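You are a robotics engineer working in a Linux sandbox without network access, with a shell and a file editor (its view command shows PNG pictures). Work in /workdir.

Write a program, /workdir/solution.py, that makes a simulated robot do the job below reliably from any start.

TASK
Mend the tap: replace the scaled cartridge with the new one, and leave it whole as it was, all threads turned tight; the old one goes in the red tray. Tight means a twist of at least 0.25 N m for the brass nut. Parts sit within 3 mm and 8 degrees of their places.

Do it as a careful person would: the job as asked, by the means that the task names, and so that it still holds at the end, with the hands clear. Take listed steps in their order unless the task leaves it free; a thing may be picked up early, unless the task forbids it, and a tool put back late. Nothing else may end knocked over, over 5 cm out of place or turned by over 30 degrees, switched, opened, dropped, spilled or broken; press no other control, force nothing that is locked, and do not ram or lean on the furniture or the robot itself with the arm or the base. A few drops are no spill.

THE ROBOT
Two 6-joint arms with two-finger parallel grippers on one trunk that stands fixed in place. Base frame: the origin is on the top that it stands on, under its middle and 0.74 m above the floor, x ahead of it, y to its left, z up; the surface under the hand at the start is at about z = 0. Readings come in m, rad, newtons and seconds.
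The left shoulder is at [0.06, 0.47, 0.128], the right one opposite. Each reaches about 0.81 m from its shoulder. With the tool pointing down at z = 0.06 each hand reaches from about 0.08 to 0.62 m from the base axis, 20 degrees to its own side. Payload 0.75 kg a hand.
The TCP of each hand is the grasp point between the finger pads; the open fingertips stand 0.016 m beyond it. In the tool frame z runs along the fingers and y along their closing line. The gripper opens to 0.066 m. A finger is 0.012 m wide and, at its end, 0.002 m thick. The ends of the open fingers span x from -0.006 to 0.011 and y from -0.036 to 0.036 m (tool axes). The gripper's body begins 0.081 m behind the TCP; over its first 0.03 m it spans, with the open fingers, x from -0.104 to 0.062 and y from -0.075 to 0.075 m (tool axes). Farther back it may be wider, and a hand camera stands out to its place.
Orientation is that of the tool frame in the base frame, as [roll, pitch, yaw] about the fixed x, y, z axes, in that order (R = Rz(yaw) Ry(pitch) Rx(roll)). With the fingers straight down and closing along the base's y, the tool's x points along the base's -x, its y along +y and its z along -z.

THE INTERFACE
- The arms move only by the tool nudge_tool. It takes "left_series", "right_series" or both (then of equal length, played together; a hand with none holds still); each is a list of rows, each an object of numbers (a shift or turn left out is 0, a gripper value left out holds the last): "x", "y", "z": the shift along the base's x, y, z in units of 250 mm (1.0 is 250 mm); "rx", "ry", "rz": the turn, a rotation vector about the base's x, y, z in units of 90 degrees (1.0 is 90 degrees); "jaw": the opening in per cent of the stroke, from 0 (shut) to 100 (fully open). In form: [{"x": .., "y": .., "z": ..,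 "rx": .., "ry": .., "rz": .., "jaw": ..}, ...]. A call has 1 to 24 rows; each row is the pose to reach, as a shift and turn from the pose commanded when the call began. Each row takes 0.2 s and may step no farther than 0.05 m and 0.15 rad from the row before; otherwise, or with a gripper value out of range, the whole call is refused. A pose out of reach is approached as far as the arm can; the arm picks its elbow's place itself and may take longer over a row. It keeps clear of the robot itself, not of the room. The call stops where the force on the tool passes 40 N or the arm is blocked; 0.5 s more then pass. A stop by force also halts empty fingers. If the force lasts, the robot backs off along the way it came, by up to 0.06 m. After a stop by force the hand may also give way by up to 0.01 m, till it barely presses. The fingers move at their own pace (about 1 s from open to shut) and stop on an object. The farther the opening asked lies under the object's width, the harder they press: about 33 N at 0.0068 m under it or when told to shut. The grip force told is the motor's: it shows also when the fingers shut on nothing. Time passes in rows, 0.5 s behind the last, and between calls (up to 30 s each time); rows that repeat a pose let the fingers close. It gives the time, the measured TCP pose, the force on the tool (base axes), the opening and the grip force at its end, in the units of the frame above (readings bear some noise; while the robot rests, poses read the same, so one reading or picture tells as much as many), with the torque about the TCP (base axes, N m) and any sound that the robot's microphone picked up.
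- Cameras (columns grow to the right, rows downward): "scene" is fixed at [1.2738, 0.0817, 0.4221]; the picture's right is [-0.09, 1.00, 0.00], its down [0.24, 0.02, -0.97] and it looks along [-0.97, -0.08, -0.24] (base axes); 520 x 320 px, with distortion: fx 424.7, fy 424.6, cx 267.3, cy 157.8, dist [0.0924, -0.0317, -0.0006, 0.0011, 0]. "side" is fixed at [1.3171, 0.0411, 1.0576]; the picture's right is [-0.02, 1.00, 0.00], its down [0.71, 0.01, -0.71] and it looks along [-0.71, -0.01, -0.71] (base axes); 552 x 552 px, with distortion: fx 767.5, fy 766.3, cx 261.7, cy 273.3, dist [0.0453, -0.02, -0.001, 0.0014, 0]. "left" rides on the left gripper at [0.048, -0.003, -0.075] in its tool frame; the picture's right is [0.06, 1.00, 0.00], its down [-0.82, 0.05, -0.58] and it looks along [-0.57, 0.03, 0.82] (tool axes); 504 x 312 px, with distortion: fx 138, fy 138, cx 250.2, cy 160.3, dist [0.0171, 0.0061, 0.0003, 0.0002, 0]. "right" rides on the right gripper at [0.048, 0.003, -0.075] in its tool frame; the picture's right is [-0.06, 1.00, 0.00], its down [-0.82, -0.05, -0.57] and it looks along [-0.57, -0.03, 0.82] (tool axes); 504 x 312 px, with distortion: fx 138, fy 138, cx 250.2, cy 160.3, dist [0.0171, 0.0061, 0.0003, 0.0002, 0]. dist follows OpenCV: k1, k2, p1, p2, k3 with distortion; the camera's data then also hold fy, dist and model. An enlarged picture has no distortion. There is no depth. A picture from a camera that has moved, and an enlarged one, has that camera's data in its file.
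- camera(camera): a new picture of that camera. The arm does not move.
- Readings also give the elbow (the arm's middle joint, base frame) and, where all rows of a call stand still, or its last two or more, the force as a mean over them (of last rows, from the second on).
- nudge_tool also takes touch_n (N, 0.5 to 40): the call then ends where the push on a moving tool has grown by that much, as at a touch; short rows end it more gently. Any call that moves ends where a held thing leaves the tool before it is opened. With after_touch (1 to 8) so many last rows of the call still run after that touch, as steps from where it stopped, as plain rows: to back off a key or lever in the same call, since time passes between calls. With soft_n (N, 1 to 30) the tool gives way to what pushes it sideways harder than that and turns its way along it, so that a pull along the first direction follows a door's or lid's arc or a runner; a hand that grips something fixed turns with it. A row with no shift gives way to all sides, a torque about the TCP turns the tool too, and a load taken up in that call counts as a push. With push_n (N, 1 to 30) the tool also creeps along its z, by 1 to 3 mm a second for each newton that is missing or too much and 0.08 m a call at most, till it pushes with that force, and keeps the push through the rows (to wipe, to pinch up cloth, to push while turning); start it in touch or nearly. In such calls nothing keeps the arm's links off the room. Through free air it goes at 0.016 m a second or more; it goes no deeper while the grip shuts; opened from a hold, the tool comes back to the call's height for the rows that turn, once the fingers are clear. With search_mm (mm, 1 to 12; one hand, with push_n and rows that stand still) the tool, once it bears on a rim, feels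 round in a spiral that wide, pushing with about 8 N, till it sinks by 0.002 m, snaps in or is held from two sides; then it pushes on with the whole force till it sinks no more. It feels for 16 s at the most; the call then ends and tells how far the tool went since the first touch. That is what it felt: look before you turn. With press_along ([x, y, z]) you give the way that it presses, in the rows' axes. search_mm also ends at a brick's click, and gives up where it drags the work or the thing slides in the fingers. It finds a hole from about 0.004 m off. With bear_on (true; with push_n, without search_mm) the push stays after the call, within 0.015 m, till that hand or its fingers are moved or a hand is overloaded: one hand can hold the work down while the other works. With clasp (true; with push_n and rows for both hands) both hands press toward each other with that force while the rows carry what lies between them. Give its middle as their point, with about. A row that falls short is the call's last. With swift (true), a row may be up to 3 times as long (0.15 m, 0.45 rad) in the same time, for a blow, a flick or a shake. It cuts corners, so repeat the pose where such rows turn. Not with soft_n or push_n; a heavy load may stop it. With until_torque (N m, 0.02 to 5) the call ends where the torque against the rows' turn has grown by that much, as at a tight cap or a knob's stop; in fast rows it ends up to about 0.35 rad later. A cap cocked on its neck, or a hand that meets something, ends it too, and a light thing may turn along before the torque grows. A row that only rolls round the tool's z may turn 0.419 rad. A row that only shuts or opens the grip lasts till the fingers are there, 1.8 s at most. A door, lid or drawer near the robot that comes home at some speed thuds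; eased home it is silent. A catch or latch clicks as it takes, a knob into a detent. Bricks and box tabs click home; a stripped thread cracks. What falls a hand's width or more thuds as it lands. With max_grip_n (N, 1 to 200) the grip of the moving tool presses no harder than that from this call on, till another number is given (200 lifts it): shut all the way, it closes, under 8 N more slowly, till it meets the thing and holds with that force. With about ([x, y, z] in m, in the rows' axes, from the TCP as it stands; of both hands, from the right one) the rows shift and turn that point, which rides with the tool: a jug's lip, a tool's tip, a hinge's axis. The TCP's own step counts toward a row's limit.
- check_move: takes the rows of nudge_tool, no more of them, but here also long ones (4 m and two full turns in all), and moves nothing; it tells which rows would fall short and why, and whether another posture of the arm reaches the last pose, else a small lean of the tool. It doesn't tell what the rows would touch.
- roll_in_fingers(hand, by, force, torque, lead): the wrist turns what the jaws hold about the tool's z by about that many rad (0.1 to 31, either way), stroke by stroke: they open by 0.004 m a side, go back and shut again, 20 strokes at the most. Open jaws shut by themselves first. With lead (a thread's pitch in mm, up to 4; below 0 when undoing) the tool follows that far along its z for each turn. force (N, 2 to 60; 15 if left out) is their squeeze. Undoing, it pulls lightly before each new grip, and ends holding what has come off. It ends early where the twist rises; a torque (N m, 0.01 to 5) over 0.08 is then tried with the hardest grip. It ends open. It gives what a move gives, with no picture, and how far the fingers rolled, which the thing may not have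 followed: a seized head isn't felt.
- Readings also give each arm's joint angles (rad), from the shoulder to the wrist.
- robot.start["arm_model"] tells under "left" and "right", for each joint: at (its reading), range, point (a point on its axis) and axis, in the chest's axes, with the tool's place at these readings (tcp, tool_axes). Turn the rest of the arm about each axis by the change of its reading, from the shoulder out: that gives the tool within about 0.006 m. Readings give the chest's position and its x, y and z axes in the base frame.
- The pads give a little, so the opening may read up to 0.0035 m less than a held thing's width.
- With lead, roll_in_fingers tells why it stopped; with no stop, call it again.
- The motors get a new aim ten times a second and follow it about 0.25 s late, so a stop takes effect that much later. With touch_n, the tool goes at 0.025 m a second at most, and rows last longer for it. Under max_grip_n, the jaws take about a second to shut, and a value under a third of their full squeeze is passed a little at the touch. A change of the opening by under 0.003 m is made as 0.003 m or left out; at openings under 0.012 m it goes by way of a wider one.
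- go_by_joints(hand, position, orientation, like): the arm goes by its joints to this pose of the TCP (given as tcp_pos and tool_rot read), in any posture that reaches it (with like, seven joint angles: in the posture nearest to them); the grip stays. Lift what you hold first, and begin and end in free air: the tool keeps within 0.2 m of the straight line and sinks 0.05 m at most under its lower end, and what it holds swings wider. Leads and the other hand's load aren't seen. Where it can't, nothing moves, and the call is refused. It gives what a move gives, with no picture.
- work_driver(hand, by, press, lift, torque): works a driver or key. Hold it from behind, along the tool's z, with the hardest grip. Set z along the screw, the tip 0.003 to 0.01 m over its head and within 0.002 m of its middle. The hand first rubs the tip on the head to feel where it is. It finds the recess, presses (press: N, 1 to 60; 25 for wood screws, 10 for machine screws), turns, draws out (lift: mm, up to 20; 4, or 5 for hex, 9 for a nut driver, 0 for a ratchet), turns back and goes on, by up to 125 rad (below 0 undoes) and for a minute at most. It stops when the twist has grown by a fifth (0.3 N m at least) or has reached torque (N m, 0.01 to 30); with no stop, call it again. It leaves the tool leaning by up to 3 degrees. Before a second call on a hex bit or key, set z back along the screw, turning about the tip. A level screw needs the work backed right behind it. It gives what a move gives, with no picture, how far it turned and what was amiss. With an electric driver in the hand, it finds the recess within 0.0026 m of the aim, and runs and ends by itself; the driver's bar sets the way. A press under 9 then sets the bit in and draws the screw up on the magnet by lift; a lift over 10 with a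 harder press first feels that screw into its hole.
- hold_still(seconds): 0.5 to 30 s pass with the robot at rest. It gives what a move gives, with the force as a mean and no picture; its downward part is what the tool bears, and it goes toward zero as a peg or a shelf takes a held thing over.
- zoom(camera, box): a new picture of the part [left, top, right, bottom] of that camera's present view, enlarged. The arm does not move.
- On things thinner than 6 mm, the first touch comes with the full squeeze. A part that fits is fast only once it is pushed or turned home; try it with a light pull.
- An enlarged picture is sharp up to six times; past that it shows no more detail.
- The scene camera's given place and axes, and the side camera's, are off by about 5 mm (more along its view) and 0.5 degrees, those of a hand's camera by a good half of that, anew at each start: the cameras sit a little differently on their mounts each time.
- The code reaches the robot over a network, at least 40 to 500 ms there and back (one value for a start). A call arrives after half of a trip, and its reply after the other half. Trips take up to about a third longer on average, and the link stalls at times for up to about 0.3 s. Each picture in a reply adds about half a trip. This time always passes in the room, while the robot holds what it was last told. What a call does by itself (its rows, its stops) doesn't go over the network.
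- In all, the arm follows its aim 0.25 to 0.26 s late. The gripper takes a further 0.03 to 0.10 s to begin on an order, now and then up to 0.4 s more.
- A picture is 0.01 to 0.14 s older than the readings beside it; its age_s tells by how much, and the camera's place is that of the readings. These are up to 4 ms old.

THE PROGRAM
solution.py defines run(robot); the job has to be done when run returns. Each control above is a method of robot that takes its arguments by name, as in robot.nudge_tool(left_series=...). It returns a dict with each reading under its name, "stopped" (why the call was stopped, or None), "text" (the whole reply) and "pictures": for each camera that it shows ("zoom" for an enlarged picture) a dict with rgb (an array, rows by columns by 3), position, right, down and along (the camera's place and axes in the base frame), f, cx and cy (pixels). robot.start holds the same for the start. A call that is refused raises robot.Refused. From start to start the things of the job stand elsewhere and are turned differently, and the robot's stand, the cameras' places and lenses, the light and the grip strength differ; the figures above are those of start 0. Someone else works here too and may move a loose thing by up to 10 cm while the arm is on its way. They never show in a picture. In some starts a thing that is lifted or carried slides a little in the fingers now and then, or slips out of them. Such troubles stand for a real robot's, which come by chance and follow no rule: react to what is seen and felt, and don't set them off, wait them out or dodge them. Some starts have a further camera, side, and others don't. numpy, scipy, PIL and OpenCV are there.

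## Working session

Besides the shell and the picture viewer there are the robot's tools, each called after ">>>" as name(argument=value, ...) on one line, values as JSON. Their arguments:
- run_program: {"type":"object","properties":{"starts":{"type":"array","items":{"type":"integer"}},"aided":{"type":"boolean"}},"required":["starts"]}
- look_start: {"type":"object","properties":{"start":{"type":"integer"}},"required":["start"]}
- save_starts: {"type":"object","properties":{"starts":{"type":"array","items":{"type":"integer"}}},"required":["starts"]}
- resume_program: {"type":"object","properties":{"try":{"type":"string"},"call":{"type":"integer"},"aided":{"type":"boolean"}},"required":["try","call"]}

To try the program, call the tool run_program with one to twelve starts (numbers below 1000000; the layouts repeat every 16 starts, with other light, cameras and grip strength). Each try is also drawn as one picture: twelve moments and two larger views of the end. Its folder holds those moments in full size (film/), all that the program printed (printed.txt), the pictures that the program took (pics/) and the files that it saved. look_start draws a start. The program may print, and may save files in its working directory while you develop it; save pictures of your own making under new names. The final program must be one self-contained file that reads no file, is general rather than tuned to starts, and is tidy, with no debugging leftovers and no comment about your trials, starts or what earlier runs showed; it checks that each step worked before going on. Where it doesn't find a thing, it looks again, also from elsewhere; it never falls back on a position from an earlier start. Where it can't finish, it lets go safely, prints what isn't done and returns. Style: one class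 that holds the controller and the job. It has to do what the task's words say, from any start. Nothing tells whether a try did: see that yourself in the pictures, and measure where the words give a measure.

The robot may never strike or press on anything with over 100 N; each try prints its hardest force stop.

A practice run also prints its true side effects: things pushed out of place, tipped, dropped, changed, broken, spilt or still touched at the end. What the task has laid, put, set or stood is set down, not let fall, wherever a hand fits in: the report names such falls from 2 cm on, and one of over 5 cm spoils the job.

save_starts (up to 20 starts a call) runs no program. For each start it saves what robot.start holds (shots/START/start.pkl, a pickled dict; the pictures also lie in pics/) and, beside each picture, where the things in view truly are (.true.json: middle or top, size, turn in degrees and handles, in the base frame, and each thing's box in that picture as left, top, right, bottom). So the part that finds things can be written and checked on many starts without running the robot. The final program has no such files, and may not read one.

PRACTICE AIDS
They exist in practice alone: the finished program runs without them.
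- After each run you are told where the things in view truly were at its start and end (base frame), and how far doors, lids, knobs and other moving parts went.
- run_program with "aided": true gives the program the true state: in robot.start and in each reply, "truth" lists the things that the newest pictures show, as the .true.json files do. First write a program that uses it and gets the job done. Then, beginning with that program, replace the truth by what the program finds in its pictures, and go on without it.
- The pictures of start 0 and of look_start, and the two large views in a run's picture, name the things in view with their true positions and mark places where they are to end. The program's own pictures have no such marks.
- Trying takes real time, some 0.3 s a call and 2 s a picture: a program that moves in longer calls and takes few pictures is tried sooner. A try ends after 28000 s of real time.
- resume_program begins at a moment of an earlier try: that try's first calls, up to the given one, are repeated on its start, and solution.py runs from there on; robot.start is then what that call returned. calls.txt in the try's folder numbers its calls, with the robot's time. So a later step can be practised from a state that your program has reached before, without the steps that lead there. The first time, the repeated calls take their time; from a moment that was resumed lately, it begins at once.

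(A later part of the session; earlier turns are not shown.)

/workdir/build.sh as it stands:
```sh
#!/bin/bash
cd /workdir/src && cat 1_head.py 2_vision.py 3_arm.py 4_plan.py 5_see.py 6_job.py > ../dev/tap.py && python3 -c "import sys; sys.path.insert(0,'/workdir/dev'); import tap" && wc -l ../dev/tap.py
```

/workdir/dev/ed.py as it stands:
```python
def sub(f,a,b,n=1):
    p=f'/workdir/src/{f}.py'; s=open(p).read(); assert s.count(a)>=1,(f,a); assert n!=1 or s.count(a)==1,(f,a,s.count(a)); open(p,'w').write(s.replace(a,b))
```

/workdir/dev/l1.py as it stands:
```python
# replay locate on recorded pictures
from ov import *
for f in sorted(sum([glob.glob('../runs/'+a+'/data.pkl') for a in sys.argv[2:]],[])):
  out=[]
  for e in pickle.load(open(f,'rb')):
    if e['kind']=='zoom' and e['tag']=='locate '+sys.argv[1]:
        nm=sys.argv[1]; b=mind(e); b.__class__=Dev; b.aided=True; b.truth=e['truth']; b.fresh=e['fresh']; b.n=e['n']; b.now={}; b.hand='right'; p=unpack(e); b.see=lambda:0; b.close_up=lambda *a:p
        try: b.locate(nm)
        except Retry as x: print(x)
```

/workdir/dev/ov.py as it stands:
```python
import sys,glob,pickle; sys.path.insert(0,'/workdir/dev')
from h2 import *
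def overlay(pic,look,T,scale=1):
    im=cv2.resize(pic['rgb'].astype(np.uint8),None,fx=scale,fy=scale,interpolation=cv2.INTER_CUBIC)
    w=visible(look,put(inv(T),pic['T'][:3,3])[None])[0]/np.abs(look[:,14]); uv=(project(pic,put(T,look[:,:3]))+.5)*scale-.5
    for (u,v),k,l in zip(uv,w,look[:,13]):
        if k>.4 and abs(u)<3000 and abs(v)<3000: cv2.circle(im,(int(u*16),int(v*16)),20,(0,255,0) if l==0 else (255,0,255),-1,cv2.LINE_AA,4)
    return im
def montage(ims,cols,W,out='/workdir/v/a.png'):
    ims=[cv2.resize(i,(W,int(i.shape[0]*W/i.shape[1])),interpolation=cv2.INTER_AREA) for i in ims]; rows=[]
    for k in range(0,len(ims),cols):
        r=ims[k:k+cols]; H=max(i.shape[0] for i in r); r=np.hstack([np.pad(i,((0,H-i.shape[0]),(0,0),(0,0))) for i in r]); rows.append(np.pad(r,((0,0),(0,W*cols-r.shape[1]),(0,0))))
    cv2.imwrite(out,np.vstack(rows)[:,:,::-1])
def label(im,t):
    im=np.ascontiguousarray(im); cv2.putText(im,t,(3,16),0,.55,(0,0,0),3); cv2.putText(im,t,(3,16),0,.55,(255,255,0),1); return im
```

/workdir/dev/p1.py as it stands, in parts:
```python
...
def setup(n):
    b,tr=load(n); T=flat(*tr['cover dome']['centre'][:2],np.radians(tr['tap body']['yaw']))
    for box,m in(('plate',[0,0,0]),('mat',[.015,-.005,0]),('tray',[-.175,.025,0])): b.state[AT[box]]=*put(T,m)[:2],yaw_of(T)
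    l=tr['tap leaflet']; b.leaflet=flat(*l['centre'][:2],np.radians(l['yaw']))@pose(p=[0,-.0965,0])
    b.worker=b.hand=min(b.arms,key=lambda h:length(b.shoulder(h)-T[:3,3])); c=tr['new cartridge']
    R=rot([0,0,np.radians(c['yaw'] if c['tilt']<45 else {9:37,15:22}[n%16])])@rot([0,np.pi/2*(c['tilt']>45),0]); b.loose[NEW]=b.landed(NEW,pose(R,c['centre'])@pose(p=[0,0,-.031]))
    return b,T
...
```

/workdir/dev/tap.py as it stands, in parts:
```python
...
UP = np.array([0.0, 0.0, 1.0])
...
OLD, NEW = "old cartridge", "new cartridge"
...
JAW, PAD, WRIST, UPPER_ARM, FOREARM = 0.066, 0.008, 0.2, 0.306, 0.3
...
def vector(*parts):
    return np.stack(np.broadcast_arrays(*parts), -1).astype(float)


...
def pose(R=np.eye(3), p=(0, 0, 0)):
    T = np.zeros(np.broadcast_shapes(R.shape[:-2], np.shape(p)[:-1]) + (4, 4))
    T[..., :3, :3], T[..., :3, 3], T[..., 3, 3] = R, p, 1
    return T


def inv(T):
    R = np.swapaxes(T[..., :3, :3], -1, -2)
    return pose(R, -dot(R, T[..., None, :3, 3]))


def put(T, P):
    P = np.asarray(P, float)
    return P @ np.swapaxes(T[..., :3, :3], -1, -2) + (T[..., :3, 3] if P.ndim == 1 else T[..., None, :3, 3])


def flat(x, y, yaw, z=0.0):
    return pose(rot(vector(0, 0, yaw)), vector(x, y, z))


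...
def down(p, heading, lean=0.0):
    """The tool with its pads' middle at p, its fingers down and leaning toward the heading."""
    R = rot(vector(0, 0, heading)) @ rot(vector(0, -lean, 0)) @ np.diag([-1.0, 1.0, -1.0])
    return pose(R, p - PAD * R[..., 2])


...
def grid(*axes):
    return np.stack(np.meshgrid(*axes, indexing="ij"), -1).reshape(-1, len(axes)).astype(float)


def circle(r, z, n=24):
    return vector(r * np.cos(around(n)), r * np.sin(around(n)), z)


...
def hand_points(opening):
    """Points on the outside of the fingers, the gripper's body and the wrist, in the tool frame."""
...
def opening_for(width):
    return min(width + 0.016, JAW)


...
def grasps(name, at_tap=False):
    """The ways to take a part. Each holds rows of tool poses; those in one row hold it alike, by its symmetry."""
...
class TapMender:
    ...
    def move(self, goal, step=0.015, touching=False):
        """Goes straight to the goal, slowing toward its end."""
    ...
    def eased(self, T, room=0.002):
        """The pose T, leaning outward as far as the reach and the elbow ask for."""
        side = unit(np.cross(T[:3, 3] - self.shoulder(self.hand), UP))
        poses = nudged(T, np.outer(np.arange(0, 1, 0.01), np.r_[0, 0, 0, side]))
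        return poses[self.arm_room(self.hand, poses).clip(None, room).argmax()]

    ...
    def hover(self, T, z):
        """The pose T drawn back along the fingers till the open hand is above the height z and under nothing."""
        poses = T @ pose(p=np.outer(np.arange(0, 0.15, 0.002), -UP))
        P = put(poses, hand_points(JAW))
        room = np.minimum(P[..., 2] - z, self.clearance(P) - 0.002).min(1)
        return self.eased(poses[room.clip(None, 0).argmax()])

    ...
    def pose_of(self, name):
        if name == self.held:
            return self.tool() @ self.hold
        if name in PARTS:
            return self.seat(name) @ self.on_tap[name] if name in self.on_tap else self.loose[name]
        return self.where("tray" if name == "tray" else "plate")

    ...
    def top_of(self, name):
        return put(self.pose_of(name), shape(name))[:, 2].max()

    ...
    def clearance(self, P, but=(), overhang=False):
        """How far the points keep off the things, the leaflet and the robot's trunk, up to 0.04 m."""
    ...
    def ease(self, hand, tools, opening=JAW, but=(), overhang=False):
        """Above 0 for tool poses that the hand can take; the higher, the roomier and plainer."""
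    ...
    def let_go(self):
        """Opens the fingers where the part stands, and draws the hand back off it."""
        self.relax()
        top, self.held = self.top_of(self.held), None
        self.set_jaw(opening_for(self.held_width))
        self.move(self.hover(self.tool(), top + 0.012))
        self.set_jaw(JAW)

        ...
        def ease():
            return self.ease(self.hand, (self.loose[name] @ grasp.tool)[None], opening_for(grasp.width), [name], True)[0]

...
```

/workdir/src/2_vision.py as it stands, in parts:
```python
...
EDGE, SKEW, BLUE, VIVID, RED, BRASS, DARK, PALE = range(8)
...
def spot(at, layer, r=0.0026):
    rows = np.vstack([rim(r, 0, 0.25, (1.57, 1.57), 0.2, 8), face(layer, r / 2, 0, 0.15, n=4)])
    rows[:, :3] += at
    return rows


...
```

```bash
cd /workdir/src; cat 6_job.py; cat ../dev/h2.py
```

```text
    # ---- Handling ----

    def lookout(self, point, height, roll):
        """Goes as near as it can to look at a point from that height, the hand turned by about roll from its bearing."""
        back, turn, lean = grid(np.arange(0.02, 0.5, 0.02), roll * np.array([1, 0.75, 0.5, 0]), [0, 0.2, 0.4]).T
        heading = self.bearing(self.hand, point) + turn
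        tools = down(vector(point[0] - back * np.cos(heading), point[1] - back * np.sin(heading), height), heading, lean)
        ease = self.ease(self.hand, tools)
        self.travel(tools[np.where(ease > 0, 1 + 6 * ease - back - 0.15 * np.abs(turn - roll), ease).argmax()], JAW)

    def survey(self):
        """Finds the work place, and has the hand that will work there learn where it truly is."""
        cameras = [camera for camera in self.shots if camera not in self.arms]
        pics = [self.picture(camera, self.shots[camera]) for camera in cameras]
        if not self.find_work_place(pics):
            pics = [self.look(camera) for camera in cameras]
            if not any(self.find_work_place(few) for few in [pics] + [[pic] for pic in pics]):
                raise GiveUp("the mat with the tap isn't seen")
        self.find_leaflet(pics)
        tap = self.where("plate")[:3, 3]
        self.worker, helper = sorted(self.arms, key=lambda hand: length(self.shoulder(hand) - tap))
        self.use(helper)
        self.use(self.worker)
        self.find_leaflet(pics + self.get_bearings())
        self.lost[NEW] = put(self.where("mat"), [0.05, 0, 0])

    def get_bearings(self):
        """Looks at the work place from well above, with the wrist rolled three ways."""
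        pics = []
        for height, roll in ((0.27, 0), (0.25, 1.2), (0.23, -1.2)):
            self.lookout(self.where("plate")[:3, 3], height, roll)
            pics.append(self.look(self.hand))
            self.register(pics[-1], (10, 5, 3) if roll else (25, 14, 7, 4, 3))
        return pics

    def take_over(self, hand):
        """Goes on with that hand, which first gets its bearings if it hasn't yet."""
        self.use(hand)
        if np.sqrt(self.cov[AT[hand], AT[hand]][0, 0]) > 0.01:
            self.get_bearings()

    def close_on(self, name, grasp):
        """Brings the fingers around a part, shuts them and takes it as held."""
        source, planned = self.pose_of(name), inv(grasp.tool)
        self.set_jaw(opening_for(grasp.width))
        self.settle(source @ grasp.tool)
        self.set_jaw(0)
        if abs(self.opening() - grasp.width) > 0.0025:
            self.set_jaw(opening_for(max(self.opening(), grasp.width)))
            self.move(self.hover(self.tool(), self.top_of(name)))
            raise Retry(f"the fingers didn't get the {name}")
        self.hold = nudged(planned, gap(planned, inv(self.tool()) @ source) * [1, 0, 1, 0, 1, 0])
        self.held, self.held_width = name, self.opening()
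        self.loose.pop(name, None)

    def let_go(self):
        """Opens the fingers where the part stands, and draws the hand back off it."""
        self.relax()
        top, self.held = self.top_of(self.held), None
        self.set_jaw(opening_for(self.held_width))
        self.move(self.hover(self.tool(), top + 0.012))
        self.set_jaw(JAW)

    def pick_up(self, name, grasp):
        """Takes a loose part, after making sure of its place from close by."""
        def ease():
            return self.ease(self.hand, (self.loose[name] @ grasp.tool)[None], opening_for(grasp.width), [name], True)[0]

        planned = min(ease(), 0)
        for height in (0.02, 0.005):
            self.travel(self.hover(self.loose[name] @ grasp.tool, self.top_of(name) + height), JAW)
            self.locate(name)
            if ease() < planned - 0.003:
                raise Retry(f"the {name} is to be taken another way")
        self.close_on(name, grasp)
        self.move(pose(p=self.way_out(name)) @ self.tool(), 0.008)
        self.measure_hold()

    def set_down(self):
        """Sets the held part down on the best berth, and looks how it has come to rest."""
        name = self.held
        for _ in range(3):
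            target, hold = self.berth(), self.hold
            self.travel(self.eased(lifted(target, 0.012) @ inv(hold)))
            self.see()
            self.measure_hold()
            if length(gap(hold, self.hold)[3:]) < 0.12 and (name != OLD or self.room_around(name, target) > 0.002):
                break
        self.move(self.eased(lifted(target, -0.002) @ inv(self.hold), -0.003), 0.006, touching=True)
        self.let_go()
        self.loose[name] = target
        if target[2, 2] < 0.99:
            self.search(self.lose(name))
        else:
            self.locate(name)

    def shift(self, name):
        """Sets a loose part where it belongs for now, or else one step nearer to that."""
        hand, grasp = self.way_to_berth(name, self.arms, self.loose[name], grasps(name))
        self.take_over(hand)
        self.pick_up(name, grasp)
        self.set_down()

    def stow(self, name):
        """Sees to it that the old cartridge is in the tray, or that another part stands ready for the working hand."""
        for _ in range(6):
            if name == OLD:
                there = put(inv(self.where("tray")) @ self.loose[name], shape(name))
                if (np.abs(there[:, :2]) < np.array(BOXES["tray"][:2]) / 2).all() and there[:, 2].min() < TRAY_FLOOR + 0.005:
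                    return
            elif self.stands(name) and self.way_to_tap(name):
                return
            self.shift(name)
        raise GiveUp(f"the {name} can't be set in its place")

    def reach_onto_tap(self, name, grasp):
        """Brings the open fingers to just above a part on the tap, and notes how high it sits at first."""
        self.take_over(self.worker)
        self.travel(self.hover(self.pose_of(name) @ grasp.tool, self.top_of(name) + 0.015), JAW)
        self.see()
        if name not in self.heights:
            score, T = self.seen_on_tap(name)
            self.heights[name] = score, T[2, 3]
        self.move(self.hover(self.pose_of(name) @ grasp.tool, self.top_of(name)))
        self.see()

    def draw_off(self, name):
        """Pulls the held part straight up until it is clear of the tap."""
        start = self.tool()
        rise = PARTS[name].entry + 0.005 - self.pose_of(name)[2, 3]
        for extra in (0, 0.012, 0.024, 0.036):
            self.move(self.raised(start, start[2, 3] + rise + extra), 0.008, touching=True)
            if self.tool()[2, 3] - start[2, 3] > rise - 0.004:
                del self.on_tap[name]
                self.doubt("plate", 0.001, 0.01)
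                self.measure_hold()
                return
        self.let_go()
        raise Retry(f"the {name} doesn't come off")

    def over_tap(self, yaw, z, dx=0.0, dy=0.0):
        """The tool pose that puts the held part at that height over the tap's axis, so turned."""
        return self.where("plate") @ flat(dx, dy, yaw, z) @ inv(self.hold)

    def line_up(self, name):
        """Brings the held part just over the tap; gives its turn there."""
        merit, entry = self.best_target(self.hand, name, Grasp(inv(self.hold), self.held_width), self.entries(name))
        yaw = yaw_of(inv(self.where("plate")) @ entry)
        if merit > -0.004:
            self.travel(entry @ inv(self.hold))
        for _ in range(2):
            self.see()
            self.measure_hold()
            tool = self.over_tap(yaw, entry[2, 3])
            if self.ease(self.hand, tool[None], self.held_width) < -0.004:
                raise Retry(f"the {name} has swung in the fingers")
            self.settle(tool)
        return yaw

    def lower(self, yaw):
        """Lowers the held part toward its seat a little at a time, circling where it rests on a rim.
        Gives how far above its seat it stays."""
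        def height():
            return self.pose_of(self.held)[2, 3]

        rest = PARTS[self.held].seat + THREAD_LENGTH * (self.held == "nut")
        ring = np.vstack([circle(0.0015, 0, 8), circle(0.003, 0, 12), [[0, 0, 0]]])[:, :2]
        for z in np.linspace(height(), rest - 0.003, int((height() - rest) / 0.007) + 3)[1:]:
            self.move(self.over_tap(yaw, z), 0.006, touching=True)
            if height() - max(z, rest) > 0.0025:
                q = self.joints(self.hand)
                self.follow([self.joints_for(self.over_tap(yaw, z, *offset), q) for offset in ring], touching=True)
                if height() - max(z, rest) > 0.0025:
                    break
        self.relax()
        return height() - rest

    # ---- The nut ----

    def nut_grasp(self, roll):
        plate, (point, width, _) = self.where("plate"), PARTS["nut"].grips[0]
        heading = self.bearing(self.worker, plate[:3, 3]) - yaw_of(plate) + roll
        return Grasp(down(point + THREAD_LENGTH / 2 * UP, heading), width)

    def grip_nut(self, roll):
        """With the fingers over or around the nut, rolls the wrist there, centres them and shuts them."""
        self.spin(roll - self.roll())
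        self.doubt("plate", 0.001, 0.01)
        self.see()
        self.settle(self.seat("nut") @ self.nut_grasp(roll).tool)
        self.set_jaw(0)
        if abs(self.opening() - self.nut_grasp(roll).width) > 0.0025:
            self.set_jaw(JAW)
            raise Retry("the fingers didn't get the nut")

    def release_nut(self):
        self.relax()
        self.set_jaw(JAW)
        if not self.tied:
            self.tie()

    def undo_nut(self):
        """Turns the nut stroke by stroke until a light pull lifts it."""
        self.reach_onto_tap("nut", self.nut_grasp(0))
        for stroke in range(9):
            self.grip_nut(-ROLL_LIMIT)
            self.spin(2 * ROLL_LIMIT)
            if (stroke + 1) * 2 * ROLL_LIMIT > THREAD_TURNS * TURN:
                before = self.tool()
                self.move(lifted(before, 0.008), touching=True)
                if self.tool()[2, 3] - before[2, 3] > 0.003:
                    self.settle(before)
                    self.release_nut()
                    self.on_tap["nut"] = flat(0, 0, 0, THREAD_LENGTH)
                    return
            self.release_nut()
        raise GiveUp("the nut doesn't come undone")

    def tighten_nut(self):
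        """Turns the nut down until the twist rises, and again from a new grip to be sure. If it
        hasn't run down its whole thread by then, it comes off to be set on anew."""
        if "nut" not in self.on_tap:
            self.put_on("nut")
        self.reach_onto_tap("nut", self.nut_grasp(0))
        stopped = tight = False
        while not tight and self.nut_turned < 3 * THREAD_TURNS * TURN:
            self.grip_nut(ROLL_LIMIT)
            start, again = self.roll(), stopped
            stopped = bool(self.spin(-2 * ROLL_LIMIT, 0.1 if again else 0.25, until_torque=TIGHT))
            stroke = start - self.roll()
            self.nut_turned += stroke
            tight = stopped and again and stroke < 0.5
            self.release_nut()
        self.move(self.hover(self.tool(), self.top_of("nut") + 0.015))
        if not tight or self.nut_turned < THREAD_TURNS * TURN:
            self.nut_turned = 0.0
            self.take_off("nut")
            raise Retry("the nut didn't run down its thread")

    # ---- The steps of the job ----

    def take_off(self, name):
        """Lifts a part off the tap and sets it down: the old cartridge in the tray, the others on the mat."""
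        if name in self.on_tap:
            if name == "nut":
                self.undo_nut()
            grasp = self.way_to_berth(name, [self.worker], self.entries(name)[0], grasps(name, True))[1]
            self.reach_onto_tap(name, grasp)
            self.close_on(name, grasp)
            self.draw_off(name)
            self.set_down()
        self.stow(name)

    def put_on(self, name):
        """Carries a loose part to the tap, sets it on its seat and looks whether it sits right."""
        if name not in self.on_tap:
            if not self.way_to_tap(name):
                self.stow(name)
            self.take_over(self.worker)
            self.pick_up(name, self.way_to_tap(name))
            self.sounds = ""
            for _ in range(3):
                yaw = self.line_up(name)
                if self.lower(yaw) < (0.008 if name == NEW else 0.003):
                    break
                self.move(self.over_tap(yaw, PARTS[name].entry + 0.005))
            else:
                raise Retry(f"the {name} doesn't go onto its seat")
            self.let_go()
            self.on_tap[name] = flat(0, 0, yaw)
            self.doubt("plate", 0.001, 0.01)
        self.see()
        rise = self.rise_of(name)
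        if rise > PARTS[name].leeway:
            if name == NEW and rise < 0.007:
                self.wrong_yaw = yaw_of(self.on_tap[name])
            self.loose[name] = lifted(self.pose_of(name), rise)
            del self.on_tap[name]
            raise Retry(f"the {name} sits too high")

    def push_lever_home(self):
        """Presses on the lever's hub with the shut fingers until it snaps onto the stem."""
        if "lever" not in self.on_tap:
            self.put_on("lever")
        top = put(self.seat("lever"), HUB_TOP * UP)
        tool = down(top + PAD * UP, self.bearing(self.hand, top), 0.15)
        self.travel(lifted(tool, 0.015))
        self.set_jaw(0)
        self.settle(lifted(tool, 0.005))
        self.move(tool, touching=True)
        for force in (24, 30, 36):
            if "snap" not in self.sounds:
                self.bear_down(force)
        self.move(self.raised(self.tool(), tool[2, 3] + 0.02))
        if "snap" not in self.sounds:
            self.take_off("lever")
            raise Retry("the lever didn't snap on")

    def attempt(self, step, *args):
        """Runs a step, and begins it again, from a safe state, when it goes amiss."""
        for _ in range(12):
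            try:
                self.free_hand()
                for name in list(self.lost):
                    self.search(name)
                return step(*args)
            except Retry as trouble:
                print(f"{trouble}; trying again")
        raise GiveUp("it went amiss too often")

    def free_hand(self):
        """Sets down whatever the hand still holds."""
        if self.held in self.on_tap:
            self.let_go()
        elif self.held:
            self.set_down()

    def steps(self):
        return [("find the tap", self.survey),
                ("have the new cartridge at hand", self.stow, NEW),
                ("take the lever off", self.take_off, "lever"),
                ("take the dome off", self.take_off, "dome"),
                ("take the nut off", self.take_off, "nut"),
                ("put the old cartridge in the tray", self.take_off, OLD),
                ("fit the new cartridge", self.put_on, NEW),
                ("put the nut on", self.put_on, "nut"),
                ("tighten the nut", self.tighten_nut),
                ("put the dome on", self.put_on, "dome"),
                ("put the lever on", self.put_on, "lever"),
                ("press the lever home", self.push_lever_home),
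                ("take the hands away", self.stand_aside)]

    def mend(self):
        steps = self.steps()
        try:
            while steps:
                self.attempt(*steps[0][1:])
                steps.pop(0)
            print("The tap is mended.")
        except GiveUp as reason:
            print(f"Stopped: {reason}. Not done: {', '.join(step[0] for step in steps)}.")
            with suppress(Retry, GiveUp):
                self.free_hand()
            with suppress(Retry):
                if self.hand:
                    self.stand_aside()


def run(robot):
    TapMender(robot).mend()
import pickle, time, traceback, numpy as np, cv2
import tap
from tap import *
np.set_printoptions(precision=1,suppress=True,linewidth=170)
TN={'lever':'tap lever','dome':'cover dome','nut':'brass nut','old cartridge':'scaled cartridge','new cartridge':'new cartridge'}
CENTRE={'lever':(.0365,0,.0175),'dome':(0,0,.016),'nut':(0,0,.01),OLD:(0,0,.031),NEW:(0,0,.031)}
def true_name(truth,name):
    if TN[name] in truth: return TN[name]
    for k in truth:
        if name=='nut' and 'nut' in k: return k
def true_tap(truth):
    t=truth['tap body']; return flat(t['centre'][0],t['centre'][1],np.radians(t['yaw']))@pose(p=[-0.028,0,0])
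KEEP=('robot','pics','snaps','log')
deg=lambda T:np.degrees(np.arccos(np.clip(T[2,2],-1,1)))
class Dev(TapMender):
    SAVE=True
    def __init__(s,robot,load=None,n=None):
        s.pics=[]; s.snaps={}; s.log=[]
        if load:
            s.__dict__.update(pickle.loads(pickle.load(open(load,'rb'))[n])); s.robot=robot
            if 'right_tcp_pos' in robot.start: s.now=robot.start
            return
        s.n=0; s.step=0; s.truth={}; s.fresh=set(); s.tag=''
        super().__init__(robot); s.aided=bool(robot.start.get('truth')); s.take(robot.start)
    def take(s,r):
        if r.get('truth') is None: return
        s.fresh=set()
        for t in r['truth']:
            if 'centre' in t: s.truth[t['name']]=t; s.fresh.add(t['name'])
    def say(s,*a): print(f"[{s.n} {s.now.get('t',0):.0f}s]",*a)
    def call(s,name,**a):
        try: r=super().call(name,**a)
        finally: s.n+=1
        if r.get('stopped'): s.say('STOP',name,r['stopped'][:90])
        odd=[l for l in r['text'].split('\n') if l and not l.startswith(('hardest press','left_','right_','chest','t:','stops so','stopped','right joints','left joints'))]
        if odd and name not in('camera','zoom'): s.say('TEXT',name,[o[:140] for o in odd])
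        s.take(r)
        if s.hand and 'right_tcp_pos' in r:
            s.log.append((s.n,name,r['t'],s.hand,s.tool(),s.opening(),r[s.hand+'_contact_force'],r[s.hand+'_moment'],s.tag))
        return r
    def keep(s,p,kind):
        if s.SAVE:
            s.pics.append(dict(pic=p,kind=kind,n=s.n,tag=s.tag,truth={k:s.truth[k] for k in s.truth},fresh=set(s.fresh),state=s.state.copy(),held=s.held,hold=s.hold,on_tap=dict(s.on_tap),loose=dict(s.loose),lost=dict(s.lost),leaflet=s.leaflet))
            if len(s.pics)>3: s.pack(s.pics[-4])
    def pack(s,e):
        p=e['pic']
        if 'png' not in p: e['pic']={k:v for k,v in p.items() if k not in('rgb','layers','mask')}; e['pic']['png']=cv2.imencode('.jpg',p['rgb'].astype(np.uint8),[1,97,cv2.IMWRITE_JPEG_SAMPLING_FACTOR,cv2.IMWRITE_JPEG_SAMPLING_FACTOR_444])[1]
    def look(s,c):
        p=super().look(c); s.keep(p,'wide'); return p
    def close_up(s,c,point,r):
        p=super().close_up(c,point,r); s.keep(p,'zoom'); return p
    def find_leaflet(s,pics):
        super().find_leaflet(pics)
        if s.aided and 'tap leaflet' in s.truth:
            l=s.truth['tap leaflet']; L=flat(*l['centre'][:2],np.radians(l['yaw']))@pose(p=[0,-.0965,0]); D=inv(L)@inv(s.frame())@s.leaflet
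            s.say('leaflet err',D[:2,3]*1e3,'%.1f'%np.degrees(yaw_of(D)))
    def bear_down(s,f):
        r=super().bear_down(f); s.show(f'bore {f}'); return r
    def register(s,pic,reaches=(10,5,3)):
        before=s.tool() if s.hand==pic['camera'] else None; pl=s.where('plate')
        a=super().register(pic,reaches)
        if before is not None:
            d=gap(inv(pl)@before,inv(s.where('plate'))@s.tool())
            bad=sum(v[0] for v in a.values())<.6*sum(v[1] for v in a.values())
            if length(d[:3])>.0025 or sum(v[0] for v in a.values())<.4*sum(v[1] for v in a.values()): s.say('reg','BAD' if bad else '',d[:3]*1e3,list(a.values()))
        return a
    def frame(s):
        return s.where('plate')@inv(true_tap(s.truth)) if 'tap body' in s.truth else np.eye(4)
    def at(s,P): return (put(inv(s.where('plate')),P)*1e3).round().astype(int)
    def err(s,name,T):
        k=true_name(s.truth,name) if s.aided else None
        if T is None: return ''
        msg=f'tilt {deg(T):.0f}'
        if not k: return msg
        t=s.truth[k]; e=(put(T,CENTRE[name])-put(s.frame(),t['centre']))*1e3; per=np.degrees(PARTS[name].period)
        msg+=f"/{t['tilt']} err {e}"
        if per and t['tilt']<30: msg+=' yaw %.0f'%((np.degrees(yaw_of(inv(s.frame())@T))-t['yaw']+per/2)%per-per/2)
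        return msg+('' if k in s.fresh else ' (stale)')
    def match(s,name,pic,T,steps,*a,**k):
        r=super().match(name,pic,T,steps,*a,**k); s.last=r[0]; s.lasts=getattr(s,'lasts',[])[-5:]+[round(float(r[0]),2)]; return r
    def locate(s,name):
        s.tag='locate '+name; s.lasts=[]
        try: super().locate(name)
        finally: s.say(f'locate {name} {s.lasts}',*([s.at(s.middle_of(name)),s.err(name,s.loose[name])] if name in s.loose else []))
    def examine(s,name,spot):
        s.tag='examine '+name; score,T=super().examine(name,spot)
        s.say(f'examine {name} {score:.2f} spot',s.at(spot),s.err(name,T)); return score,T
    def search(s,name):
        s.tag='search '+name; s.say('search',name,s.at(s.lost[name])); return super().search(name)
    def find_tray(s,pic):
        b=s.where('tray'); super().find_tray(pic); s.say('find_tray',gap(b,s.where('tray'))[:2]*1e3)
    def measure_hold(s):
        s.tag='hold '+str(s.held); before=s.hold; s.lasts=[]; super().measure_hold(); d=gap(before,s.hold)
        s.say(f"hold {s.held} {s.lasts} d",d[[0,2]]*1e3,'%.1f'%np.degrees(d[4]),s.err(s.held,s.pose_of(s.held)))
    def show(s,tag):
        T=inv(s.where('plate'))@s.tool(); h=s.hand
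        s.say(tag,h[0],T[:3,3]*1e3,'tilt',np.degrees(T[:2,2]),'hd %.0f'%np.degrees(np.arctan2(-T[1,0],-T[0,0])),'F',s.now[h+'_contact_force'],'Mz',s.now[h+'_moment'][2],'w',s.opening())
    def close_on(s,name,grasp):
        try: return super().close_on(name,grasp)
        finally: s.show('closed on '+name)
    def lower(s,yaw):
        n=s.n; r=super().lower(yaw); s.show(f'lowered {s.held} high {r*1e3:.1f} calls {s.n-n}'); return r
    def seen_on_tap(s,name):
        s.tag='seat '+name; score,T=super().seen_on_tap(name); ref=s.heights.get(OLD if name==NEW else name,(0,PARTS[name].seat))
        s.say(f'seen {name} {score:.2f} rise {(T[2,3]-ref[1])*1e3:.1f}',s.err(name,T)); return score,T
    def spin(s,angle,step=0.4,**how):
        r0=s.roll(); r=super().spin(angle,step,**how)
        if s.opening()<0.055: s.show(f'spin {s.roll()-r0:.2f}')
        return r
    def let_go(s):
        s.show(f'let go {s.held} tilt {deg(s.pose_of(s.held)):.0f}'); return super().let_go()
    def steps(s): return super().steps()[s.step:]
    def free_hand(s):
        s.snaps[s.n]=pickle.dumps({k:v for k,v in s.__dict__.items() if k not in KEEP}); return super().free_hand()
    def attempt(s,step,*args):
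        s.say('=====',step.__name__,*args); s.tag=step.__name__
        r=super().attempt(step,*args); s.step+=1
        return r
    def go(s):
        import sys,io
        real=sys.stdout; sys.stdout=buf=io.StringIO()
        try: s.mend()
        except Exception: traceback.print_exc(file=sys.stdout)
        finally:
            sys.stdout=real; text=buf.getvalue(); open('full.txt','w').write(text)
            print('\n'.join(l[:150].replace('; trying again','') for l in text.split('\n') if l and (l[0]!='[' or 'leant' in l or 'STOP' in l and 'torque grew' not in l and 'left the tool' not in l))[-700:])
            for e in s.pics: s.pack(e)
            pickle.dump(s.snaps,open('snaps.pkl','wb')); pickle.dump(s.pics,open('data.pkl','wb')); pickle.dump(s.log,open('log.pkl','wb'))
            s.say('end; cpu %.0f s'%time.process_time())
def unpack(e):
    p=dict(e['pic']); p['rgb']=cv2.imdecode(p['png'],1).astype(np.float32); p['mask']=TapMender.hidden(None,p,[]); p['least']=.8; return p
def mind(e):
    b=TapMender.__new__(TapMender); b.state=e['state']; b.arm_radius=.026; b.held=e['held']; b.hold=e['hold']; b.lost=dict(e.get('lost',{}))
    b.on_tap=dict(e['on_tap']) if isinstance(e['on_tap'],dict) else {n:np.eye(4) for n in e['on_tap']}; b.loose={}
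    for n,v in e['loose'].items(): b.loose[n]=b.landed(n,flat(*v[1])) if isinstance(v,tuple) else v
    if e.get('leaflet') is not None: b.leaflet=e['leaflet']
    else: l=e['truth']['tap leaflet']; b.leaflet=b.where('plate')@inv(true_tap(e['truth']))@flat(*l['centre'][:2],np.radians(l['yaw']))@pose(p=[0,-.0965,0])
    return b
```

```bash
cd /workdir/dev; export OMP_NUM_THREADS=1 OPENBLAS_NUM_THREADS=1; cp -r ../src ../src_032b; cat ed.py; grep -n "pop" -B12 -A6 ../runs/032_start2/full.txt | cut -c1-190 | head -70; cat p1.py
```

```text
def sub(f,a,b,n=1):
    p=f'/workdir/src/{f}.py'; s=open(p).read(); assert s.count(a)>=1,(f,a); assert n!=1 or s.count(a)==1,(f,a,s.count(a)); open(p,'w').write(s.replace(a,b))
6-[11 27s] ===== stow new cartridge
7-[11 27s] search new cartridge [64 -5  0]
8-[27 54s] examine new cartridge 0.73 spot [263 -87  20] tilt 0/0 err [2.5 0.1 0.7] yaw 5
9-[30 70s] locate new cartridge [0.73] [254 -85  35] tilt 0/0 err [ 1.9  0.6 -0.1] yaw 2
10-[33 72s] locate new cartridge [0.7] [254 -84  35] tilt 0/0 err [2.  0.2 0. ] yaw -2
11-the new cartridge is to be taken another way; trying again
12-[36 77s] locate new cartridge [0.71] [254 -84  35] tilt 0/0 err [1.7 0.3 0.1] yaw -3
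13-[39 79s] locate new cartridge [0.69] [254 -84  35] tilt 0/0 err [ 1.9  0.3 -0.1] yaw -4
14-[44 87s] closed on new cartridge r [251.8 -79.1  37.5] tilt [ 14.7 -36.1] hd -68 F [0.7, 1.8, -0.2] Mz 0.01 w 0.0333
15-[46 89s] hold new cartridge [0.73, 0.74] d [-0.2  0.7] 1.4 tilt 2/0 err [ 2.7  1.  -0.6] yaw -4
16-[50 98s] hold new cartridge [0.73, 0.74] d [0.3 0.2] 0.2 tilt 0/1 err [-1.   2.3 -0.7] yaw -4
17-[51 101s] let go new cartridge tilt 0 r [225.   82.4  37.6] tilt [40.  0.] hd 0 F [0.2, -1.6, 4.0] Mz 0.03 w 0.0333
18:[54 106s] TEXT nudge_tool ['heard: pop']
19-[57 107s] locate new cartridge [0.66] [231  82  35] tilt 0/0 err [0.7 0.5 0. ] yaw -4
20-[57 107s] ===== take_off lever
21-[62 122s] seen lever 0.56 rise -3.4 tilt 1/0 err [-2.2 -4.8 -5.5] yaw 4
22-[69 131s] closed on lever r [ -0.8   1.7 141.9] tilt [ 5.9 -5.9] hd 135 F [-1.5, -2.5, 0.7] Mz 0.01 w 0.0444
23-[71 133s] hold lever [0.72, 0.83] d [-3.9  0.7] -7.4 tilt 8/0 err [-1.  -2.6 -6.4] yaw 2
24-[75 141s] hold lever [0.71, 0.81] d [-5.8 -3.5] -17.8 tilt 18/7 err [  1.3  -6.9 -14.5] yaw 6
# offline: the whole sequence of places on every layout
from ov import *
from s1 import load
LAY=[0,1,2,3,4,5,6,23,8,9,10,11,12,13,14,15]
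def setup(n):
    b,tr=load(n); T=flat(*tr['cover dome']['centre'][:2],np.radians(tr['tap body']['yaw']))
    for box,m in(('plate',[0,0,0]),('mat',[.015,-.005,0]),('tray',[-.175,.025,0])): b.state[AT[box]]=*put(T,m)[:2],yaw_of(T)
    l=tr['tap leaflet']; b.leaflet=flat(*l['centre'][:2],np.radians(l['yaw']))@pose(p=[0,-.0965,0])
    b.worker=b.hand=min(b.arms,key=lambda h:length(b.shoulder(h)-T[:3,3])); c=tr['new cartridge']
    R=rot([0,0,np.radians(c['yaw'] if c['tilt']<45 else {9:37,15:22}[n%16])])@rot([0,np.pi/2*(c['tilt']>45),0]); b.loose[NEW]=b.landed(NEW,pose(R,c['centre'])@pose(p=[0,0,-.031]))
    return b,T
def draw(im,b,T,name,col,tool=None):
    px=lambda P:tuple(((put(inv(T),P)[:2]*[1,-1]+[.25,.24])*1e3).astype(int))
    for so in SOLIDS[name]: cv2.polylines(im,[cv2.convexHull(np.array([px(p) for p in put(b.pose_of(name),outline(so))]))],True,col,2)
    if tool is not None:
        for s in(-1,1): cv2.line(im,px(put(tool,[-.006,s*.035,.008])),px(put(tool,[.006,s*.035,.008])),col,2)
        cv2.line(im,px(put(tool,[0,0,0])),px(put(tool,[0,0,-.1])),col,1)
def fake(b,T,log,im=None):
    ln=lambda t:np.arccos(-t[2,2])
    def pick(name,g):
        tool=b.pose_of(name)@g.tool; log.append(f'{b.hand[0]}{g.width*1e3:.0f} {ln(tool):.2f}/{abs(tool[2,1]):.1f}')
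        if im is not None: draw(im,b,T,name,(90,90,200),tool)
        b.loose.pop(name,0); b.on_tap.pop(name,0); b.held=name; b.hold=inv(g.tool); b.held_width=g.width; b.tool=lambda:tool
    def setd():
        t=b.berth(); name=b.held; tool=t@inv(b.hold); e=b.ease(b.hand,tool[None],opening_for(b.held_width))[0]; b.held=None; tilt=np.arccos(t[2,2].clip(-1,1))
        if tilt<1: t=b.landed(name,flat(*t[:2,3],yaw_of(t)))
        b.loose[name]=t; log.append(f'>{tilt:.1f} {ln(tool):.2f} e{e*1e3:.0f}'); return tool
    def over(h): b.hand=h
    b.pick_up,b.set_down,b.take_over=pick,setd,over
def off(b,name):
    g=b.way_to_berth(name,[b.worker],b.entries(name)[0],grasps(name,True))[1]; b.hand=b.worker
    e=b.ease(b.hand,(b.entries(name)[0]@g.tool)[None],opening_for(g.width),[name])[0]; b.pick_up(name,g); return b.set_down(),e
def play(n):
    b,T=setup(n); im=np.full((440,640,3),60,np.uint8); px=lambda P:tuple(((put(inv(T),P)[:2]*[1,-1]+[.25,.24])*1e3).astype(int))
    cv2.rectangle(im,(180,185),(320,295),(200,200,200)); cv2.rectangle(im,(15,135),(515,355),(100,100,255)); cv2.line(im,px(put(b.leaflet,[-.21,0,0])),px(put(b.leaflet,[.21,0,0])),(255,255,255),2)
    log=[]; t=time.time(); fake(b,T,log,im)
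    try:
        b.stow(NEW); draw(im,b,T,NEW,(80,160,255))
        for name,col in(('lever',(255,255,255)),('dome',(0,230,0)),('nut',(230,180,0)),(OLD,(230,60,60))):
            log.append('|'); tool,e=off(b,name); log.append(f't{e*1e3:.0f}'); draw(im,b,T,name,col,tool); b.stow(name)
        log.append('| back')
        for name in(NEW,'nut','dome','lever'):
            if not b.way_to_tap(name): b.stow(name)
            g=b.way_to_tap(name); log.append(f'{np.arccos(-g.tool[2,2]):.2f}'); b.loose.pop(name); b.on_tap[name]=np.eye(4)
    except (GiveUp,Retry) as e: log.append('FAIL '+str(e))
    print(n,' '.join(log),'%.0fs'%(time.time()-t),flush=True)
    return label(im,str(n))
if __name__=='__main__':
    from multiprocessing import Pool
    montage(Pool(2).map(play,[int(a) for a in sys.argv[1:]] or LAY),4,480)
```

```bash
cd /workdir/dev; export OMP_NUM_THREADS=1 OPENBLAS_NUM_THREADS=1; python3 - <<'E'
from ed import sub
sub('3_arm','''    def hover(self, T, z):
        """The pose T drawn back along the fingers till the open hand is above the height z and under nothing."""
        poses = T @ pose(p=np.outer(np.arange(0, 0.15, 0.002), -UP))
        P = put(poses, hand_points(JAW))
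        room = np.minimum(P[..., 2] - z, self.clearance(P) - 0.002).min(1)
        return self.eased(poses[room.clip(None, 0).argmax()])
''','''    def hover(self, T, z, width):
        """The pose T, at a part of that width, drawn back till the open hand is above the height z and under
        nothing: along the fingers, or aslant where the hand would brush something that way."""
        slant, far = np.meshgrid([0, 0.4, -0.4, 0.8, -0.8], np.arange(0, 0.15, 0.002))
        poses = T @ pose(p=-far[..., None] * vector(np.sin(slant), 0, np.cos(slant)))
        P, on_the_way = put(poses, hand_points(JAW)), put(poses, hand_points(opening_for(width)))
        room = np.minimum(P[..., 2] - z, self.clearance(P) - 0.002).min(-1).clip(None, 0)
        wanted = 0.002 - 0.08 * hand_points(JAW)[:, 2].clip(-0.08, 0)
        berth = np.minimum.accumulate((self.clearance(on_the_way, overhang=True) - wanted).min(-1).clip(None, 0))
        return self.eased(poses.reshape(-1, 4, 4)[(room + 3 * berth - 0.02 * far - 0.002 * np.abs(slant)).argmax()])
'''.replace('berth','passing'))
sub('1_head','''    rail = grid([-0.03, 0, 0.03], np.linspace(-0.075, 0.075, 7), [-0.081])
    cameras = grid([-0.104, -0.08, -0.055, 0.062], [-0.028, 0, 0.028], [-0.078])
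    return np.vstack(fingers + [rail, cameras, grid([-0.104, 0.062], [-0.028, 0.028], [-0.13]), circle(0.045, -WRIST, 8)])
''','''    rail = [grid([-0.03, 0, 0.03], np.linspace(-0.075, 0.075, 7), [-0.081]), grid([-0.03, 0.03], [-0.075, -0.05, 0.05, 0.075], [-0.105])]
    cameras = [grid([-0.104, -0.08, -0.055, 0.062], [-0.028, 0, 0.028], [-0.078]), grid([-0.104, 0.062], [-0.028, 0.028], [-0.13])]
    return np.vstack(fingers + rail + cameras + [circle(0.045, z, 8) for z in (-0.165, -WRIST)])
''')
sub('6_job','self.move(self.hover(self.tool(), self.top_of(name)))','self.move(self.hover(self.tool(), self.top_of(name), grasp.width))')
sub('6_job','self.move(self.hover(self.tool(), top + 0.012))','self.move(self.hover(self.tool(), top + 0.012, self.held_width))')
sub('6_job','self.top_of(name) + height), JAW)','self.top_of(name) + height, grasp.width), JAW)')
sub('6_job','self.top_of(name) + 0.015), JAW)','self.top_of(name) + 0.015, JAW), JAW)')
sub('6_job','self.move(self.hover(self.pose_of(name) @ grasp.tool, self.top_of(name)))','self.move(self.hover(self.pose_of(name) @ grasp.tool, self.top_of(name), JAW))')
sub('6_job','self.top_of("nut") + 0.015))','self.top_of("nut") + 0.015, JAW))')
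sub('6_job','''        self.let_go()
        self.loose[name] = target
''','''        self.loose[name] = target
        self.let_go()
''')
sub('6_job','''            self.let_go()
            self.on_tap[name] = flat(0, 0, yaw)
''','''            self.on_tap[name] = flat(0, 0, yaw)
            self.let_go()
''')
sub('4_plan','0.02 * (way[0] > 0','0.003 * (way[0] > 0')
sub('2_vision','def spot(at, layer','def speck(at, layer')
sub('2_vision','spot([0.008, 0.0058, 0.025], RED), spot(','speck([0.008, 0.0058, 0.025], RED), speck(')
E
../build.sh; cat s1.py | head -20; cat > hv.py <<'E'
from ov import *
import p1
b,T=p1.setup(2)
b.loose[NEW]=T@flat(.231,.082,0,.008)
tool=T@down(np.array([.231,.082,.030]),0,np.radians(40))
t=time.time(); h=b.hover(tool,b.top_of(NEW)+.012,.034); print(time.time()-t,(inv(tool)@h)[:3,3]*1e3, b.clearance(put(tool,hand_points(.05)),overhang=True).min())
for name in ('lever','dome','nut',OLD):
    for g,w in grasps(name,True):
        for tl in g.reshape(-1,4,4)[::7]:
            tool=b.pose_of(name)@tl
            if b.ease(b.hand,tool[None],opening_for(w),[name])[0]>0:
                d=(inv(tool)@b.hover(tool,b.top_of(name)+.015,JAW))[:3,3]*1e3
                print(name,d.round(),end='; ')
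    print(); b.on_tap.pop(name)
E
python3 hv.py
```

```text
1763 ../dev/tap.py
# offline: work place finding on the saved starts
import sys,pickle,glob,json,time; sys.path.insert(0,'/workdir/dev')
from tap import *
np.set_printoptions(precision=1,suppress=True,linewidth=170)
class R:
    class Refused(Exception): pass
    def __init__(s,st): s.start=st
def load(n,side=True):
    st=pickle.load(open(f'/workdir/shots/{n}/start.pkl','rb'))
    if not side: st['pictures'].pop('side',None)
    tr={}
    for f in glob.glob(f'/workdir/shots/{n}/pics/*.true.json'):
        for t in json.load(open(f))['things']:
            if 'centre' in t: tr[t['name']]=t
    return TapMender(R(st)),tr
ALL=sorted(int(p.split('/')[-1]) for p in glob.glob('/workdir/shots/*') if glob.glob(p+'/start.pkl'))
if __name__=='__main__':
  for n in ALL:
    for side in (False,True):
        b,tr=load(n,side); t=time.time()
0.026308536529541016 [-25.7  -0.  -60.8] 0.007500968071233068
lever [  0.   0. -48.]; lever [  0.  -0. -46.]; lever [  0.   0. -46.]; lever [  0.   0. -46.]; lever [  0.   0. -48.]; 
dome [  0.   0. -42.]; dome [ -0.  -0. -42.]; dome [  0.   0. -40.]; dome [ -0.   0. -40.]; dome [  0.   0. -40.]; dome [ -0.   0. -40.]; dome [  0.   0. -40.]; dome [  0.   0. -40.]; dome [  0.   0. -40.]; dome [  0.   0. -40.]; dome [  0.   0. -42.]; dome [  0.   0. -42.]; 
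nut [  0.   0. -34.]; nut [  0.  -0. -34.]; nut [  0.   0. -32.]; nut [  0.   0. -32.]; nut [  0.   0. -32.]; nut [ -0.   0. -32.]; nut [  0.   0. -32.]; nut [  0.   0. -32.]; nut [  0.  -0. -32.]; nut [  0.   0. -32.]; nut [  0.  -0. -34.]; nut [  0.   0. -34.]; 
old cartridge [ -0.   0. -34.]; old cartridge [  0.  -0. -32.]; 
```

```bash
cd /workdir/dev; export OMP_NUM_THREADS=1 OPENBLAS_NUM_THREADS=1; time python3 p1.py; python3 l1.py lever '032_*' | tail -30
```

```text
0 | r45 0.15/0.0 >0.0 0.15 e19 t18 | r55 0.15/0.0 >0.0 0.15 e19 t19 | r49 0.15/0.0 >0.0 0.15 e19 t19 | r8 0.15/0.0 >0.0 0.15 e19 t19 | back 0.45 0.15 0.15 0.15 3s
2 l8 0.00/0.0 >0.0 0.00 e20 | r45 0.15/0.0 >0.0 0.15 e19 t19 | r55 0.15/0.0 >0.0 0.15 e19 t19 | r49 0.15/0.0 >0.0 0.15 e19 t19 | r8 0.15/0.0 >0.0 0.15 e19 t19 | back 0.30 0.15 0.15 0.15 4s
1 | r45 0.15/0.0 >0.0 0.15 e19 t19 | r55 0.15/0.0 >0.0 0.15 e19 t19 | r49 0.15/0.0 >0.0 0.15 e19 t19 | r8 0.15/0.0 >0.0 0.15 e19 t19 | back 0.45 0.15 0.15 0.15 3s
3 l34 0.00/0.0 >0.0 nan e20 | r45 0.15/0.0 >0.0 0.15 e19 t19 | r55 0.15/0.0 >0.0 0.15 e19 t19 | r49 0.15/0.0 >0.0 0.15 e19 t19 | r8 0.15/0.0 >0.0 0.15 e19 t19 | back 0.45 0.15 0.15 0.15 4s
4 | r45 0.15/0.0 >0.0 0.15 e19 t19 | r55 0.15/0.0 >0.0 0.15 e19 t19 | r49 0.15/0.0 >0.0 0.15 e19 t19 | r8 0.15/0.0 >0.0 0.15 e19 t19 | back 0.15 0.15 0.15 0.15 3s
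6 | r45 0.00/0.0 >0.0 0.00 e19 t20 | r55 0.00/0.0 >0.0 0.00 e20 t20 | r49 0.00/0.0 >0.0 0.00 e20 t20 | r8 0.00/0.0 >0.0 0.00 e20 t20 | back 0.45 0.00 0.00 0.00 3s
5 | r45 0.00/0.0 >0.0 0.00 e19 t20 | r55 0.00/0.0 >0.0 0.00 e20 t20 | r49 0.00/0.0 >0.0 0.00 e20 t20 | r8 0.00/0.0 >0.0 0.00 e20 t20 | back 0.30 0.00 0.00 0.00 2s
23 l34 0.00/0.0 >0.0 0.00 e20 | r45 0.15/0.0 >0.0 0.15 e19 t19 | r55 0.15/0.0 >0.0 0.15 e19 t19 | r49 0.15/0.0 >0.0 0.15 e19 t19 | r8 0.15/0.0 >0.0 0.15 e19 t19 | back 0.45 0.15 0.15 0.15 4s
8 l8 0.00/0.0 >0.0 0.00 e20 | r45 0.15/0.0 >0.0 0.15 e19 t19 | r55 0.15/0.0 >0.0 0.15 e19 t19 | r49 0.15/0.0 >0.0 0.15 e19 t19 | r8 0.15/0.0 >0.0 0.15 e19 t19 | back 0.30 0.15 0.15 0.15 3s
10 l34 0.00/0.0 >0.0 0.00 e20 | r45 0.15/0.0 >0.0 0.15 e19 t19 | r55 0.15/0.0 >0.0 0.15 e19 t19 | r49 0.15/0.0 >0.0 0.15 e19 t19 | r8 0.15/0.0 >0.0 0.15 e19 t19 | back 0.15 0.15 0.15 0.15 5s
9 l34 0.71/0.3 >0.0 0.90 e15 | r45 0.15/0.0 >0.0 0.15 e19 t19 | r55 0.15/0.0 >0.0 0.15 e19 t19 | r49 0.15/0.0 >0.0 0.15 e19 t19 | r8 0.15/0.0 >0.0 0.15 e19 t19 | back 0.15 0.15 0.15 0.15 5s
11 l34 0.00/0.0 >0.0 0.00 e20 | r45 0.15/0.0 >0.0 0.15 e19 t19 | r55 0.15/0.0 >0.0 0.15 e19 t19 | r49 0.15/0.0 >0.0 0.15 e19 t19 | r8 0.15/0.0 >0.0 0.15 e19 t19 | back 0.15 0.15 0.15 0.15 4s
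12 l34 0.00/0.0 >0.0 0.00 e20 | r45 0.15/0.0 >0.0 0.15 e19 t19 | r55 0.15/0.0 >0.0 0.15 e19 t19 | r49 0.15/0.0 >0.0 0.15 e19 t19 | r8 0.15/0.0 >0.0 0.15 e19 t19 | back 0.15 0.15 0.15 0.15 4s
13 | r45 0.15/0.0 >0.0 0.15 e19 t19 | r55 0.15/0.0 >0.0 0.15 e19 t19 | r49 0.15/0.0 >0.0 0.15 e18 t19 | r8 0.15/0.0 >0.0 0.15 e19 t19 | back 0.30 0.15 0.15 0.15 1s
14 | r45 0.15/0.0 >0.0 0.15 e19 t19 | r55 0.15/0.0 >0.0 0.15 e19 t19 | r49 0.15/0.0 >0.0 0.15 e19 t19 | r8 0.15/0.0 >0.0 0.15 e19 t19 | back 0.15 0.15 0.15 0.15 3s
15 l34 0.67/0.0 >0.0 0.90 e14 | r45 0.15/0.0 >0.0 0.15 e19 t19 | r55 0.15/0.0 >0.0 0.15 e19 t19 | r49 0.15/0.0 >0.0 0.15 e19 t19 | r8 0.15/0.0 >0.0 0.15 e19 t19 | back 0.30 0.15 0.15 0.15 3s
[56 0s] locate lever [0.75, 0.46] [250  40  24] tilt 0/0 err [ 3.3  1.2 -0.6] yaw 0
[338 0s] locate lever [0.8, 0.49] [250  44  24] tilt 0/0 err [-0.9 -1.  -0.5] yaw 1
[341 0s] locate lever [0.77, 0.52] [250  44  24] tilt 0/0 err [-0.8 -1.  -0.5] yaw 2
[48 0s] locate lever [0.69, 0.49] [232  65  24] tilt 0/0 err [-0.9  0.2 -0.5] yaw 1
[361 0s] locate lever [0.79, 0.5] [232  65  24] tilt 0/0 err [-0.6 -1.7 -0.6] yaw -0
[364 0s] locate lever [0.78, 0.48] [232  66  24] tilt 0/0 err [-0.7 -1.9 -0.5] yaw 0
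[89 0s] locate lever [0.86, 0.63] [230 -16  24] tilt 0/0 err [ 0.7 -0.4 -0.5] yaw 0
[427 0s] locate lever [0.87, 0.54] [231 -12  24] tilt 0/0 err [ 0.6 -1.2 -0.5] yaw -0
[430 0s] locate lever [0.87, 0.52] [231 -13  24] tilt 0/0 err [ 0.7 -0.9 -0.5] yaw -0
[79 0s] locate lever [0.84, 0.56] [-218  142   16] tilt 0/0 err [-1.4 -3.5 -0.3] yaw -1
[395 0s] locate lever [0.87, 0.62] [-219  132   16] tilt 0/0 err [-1.7 -2.5 -0.5] yaw -1
[398 0s] locate lever [0.87, 0.59] [-219  132   16] tilt 0/0 err [-1.3 -2.5 -0.5] yaw -2
[73 0s] locate lever [0.78, 0.48] [247  59  24] tilt 0/0 err [ 1.1  0.9 -0.6] yaw -0
[397 0s] locate lever [0.79, 0.51] [246  62  24] tilt 0/0 err [ 0.1 -1.2 -0.5] yaw -1
[400 0s] locate lever [0.77, 0.5] [246  60  24] tilt 0/0 err [ 0.7 -0.1 -0.4] yaw 0
[49 0s] locate lever [0.83, 0.52] [-195  -97   24] tilt 0/0 err [-2.3 -0.6 -0.5] yaw -1
[370 0s] locate lever [0.86, 0.53] [-194  -96   24] tilt 0/0 err [ 0.7 -0.9 -0.5] yaw 1
[373 0s] locate lever [0.83, 0.49] [-194  -95   24] tilt 0/0 err [ 0.1 -1.5 -0.5] yaw -0
[55 0s] locate lever [0.83, 0.52] [-193  -96   24] tilt 0/0 err [-0.7 -1.1 -0.5] yaw 0
[364 0s] locate lever [0.84, 0.55] [-192  -94   24] tilt 0/0 err [ 0.9 -2.3 -0.5] yaw -0
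[367 0s] locate lever [0.83, 0.52] [-193  -94   24] tilt 0/0 err [ 0.8 -2.6 -0.5] yaw -0
[125 0s] locate lever [0.78, 0.48] [250  40  24] tilt 0/0 err [-0.1 -1.3 -0.6] yaw 0
[397 0s] locate lever [0.78, 0.44] [251  38  24] tilt 0/0 err [-1.  -2.3 -0.6] yaw 1
[400 0s] locate lever [0.81, 0.49] [251  38  24] tilt 0/0 err [-1.4 -2.3 -0.6] yaw 1/workdir/dev/p1.py:19: RuntimeWarning: invalid value encountered in arccos
  ln=lambda t:np.arccos(-t[2,2])

real	0m29.806s
user	0m49.951s
sys	0m3.926s
```

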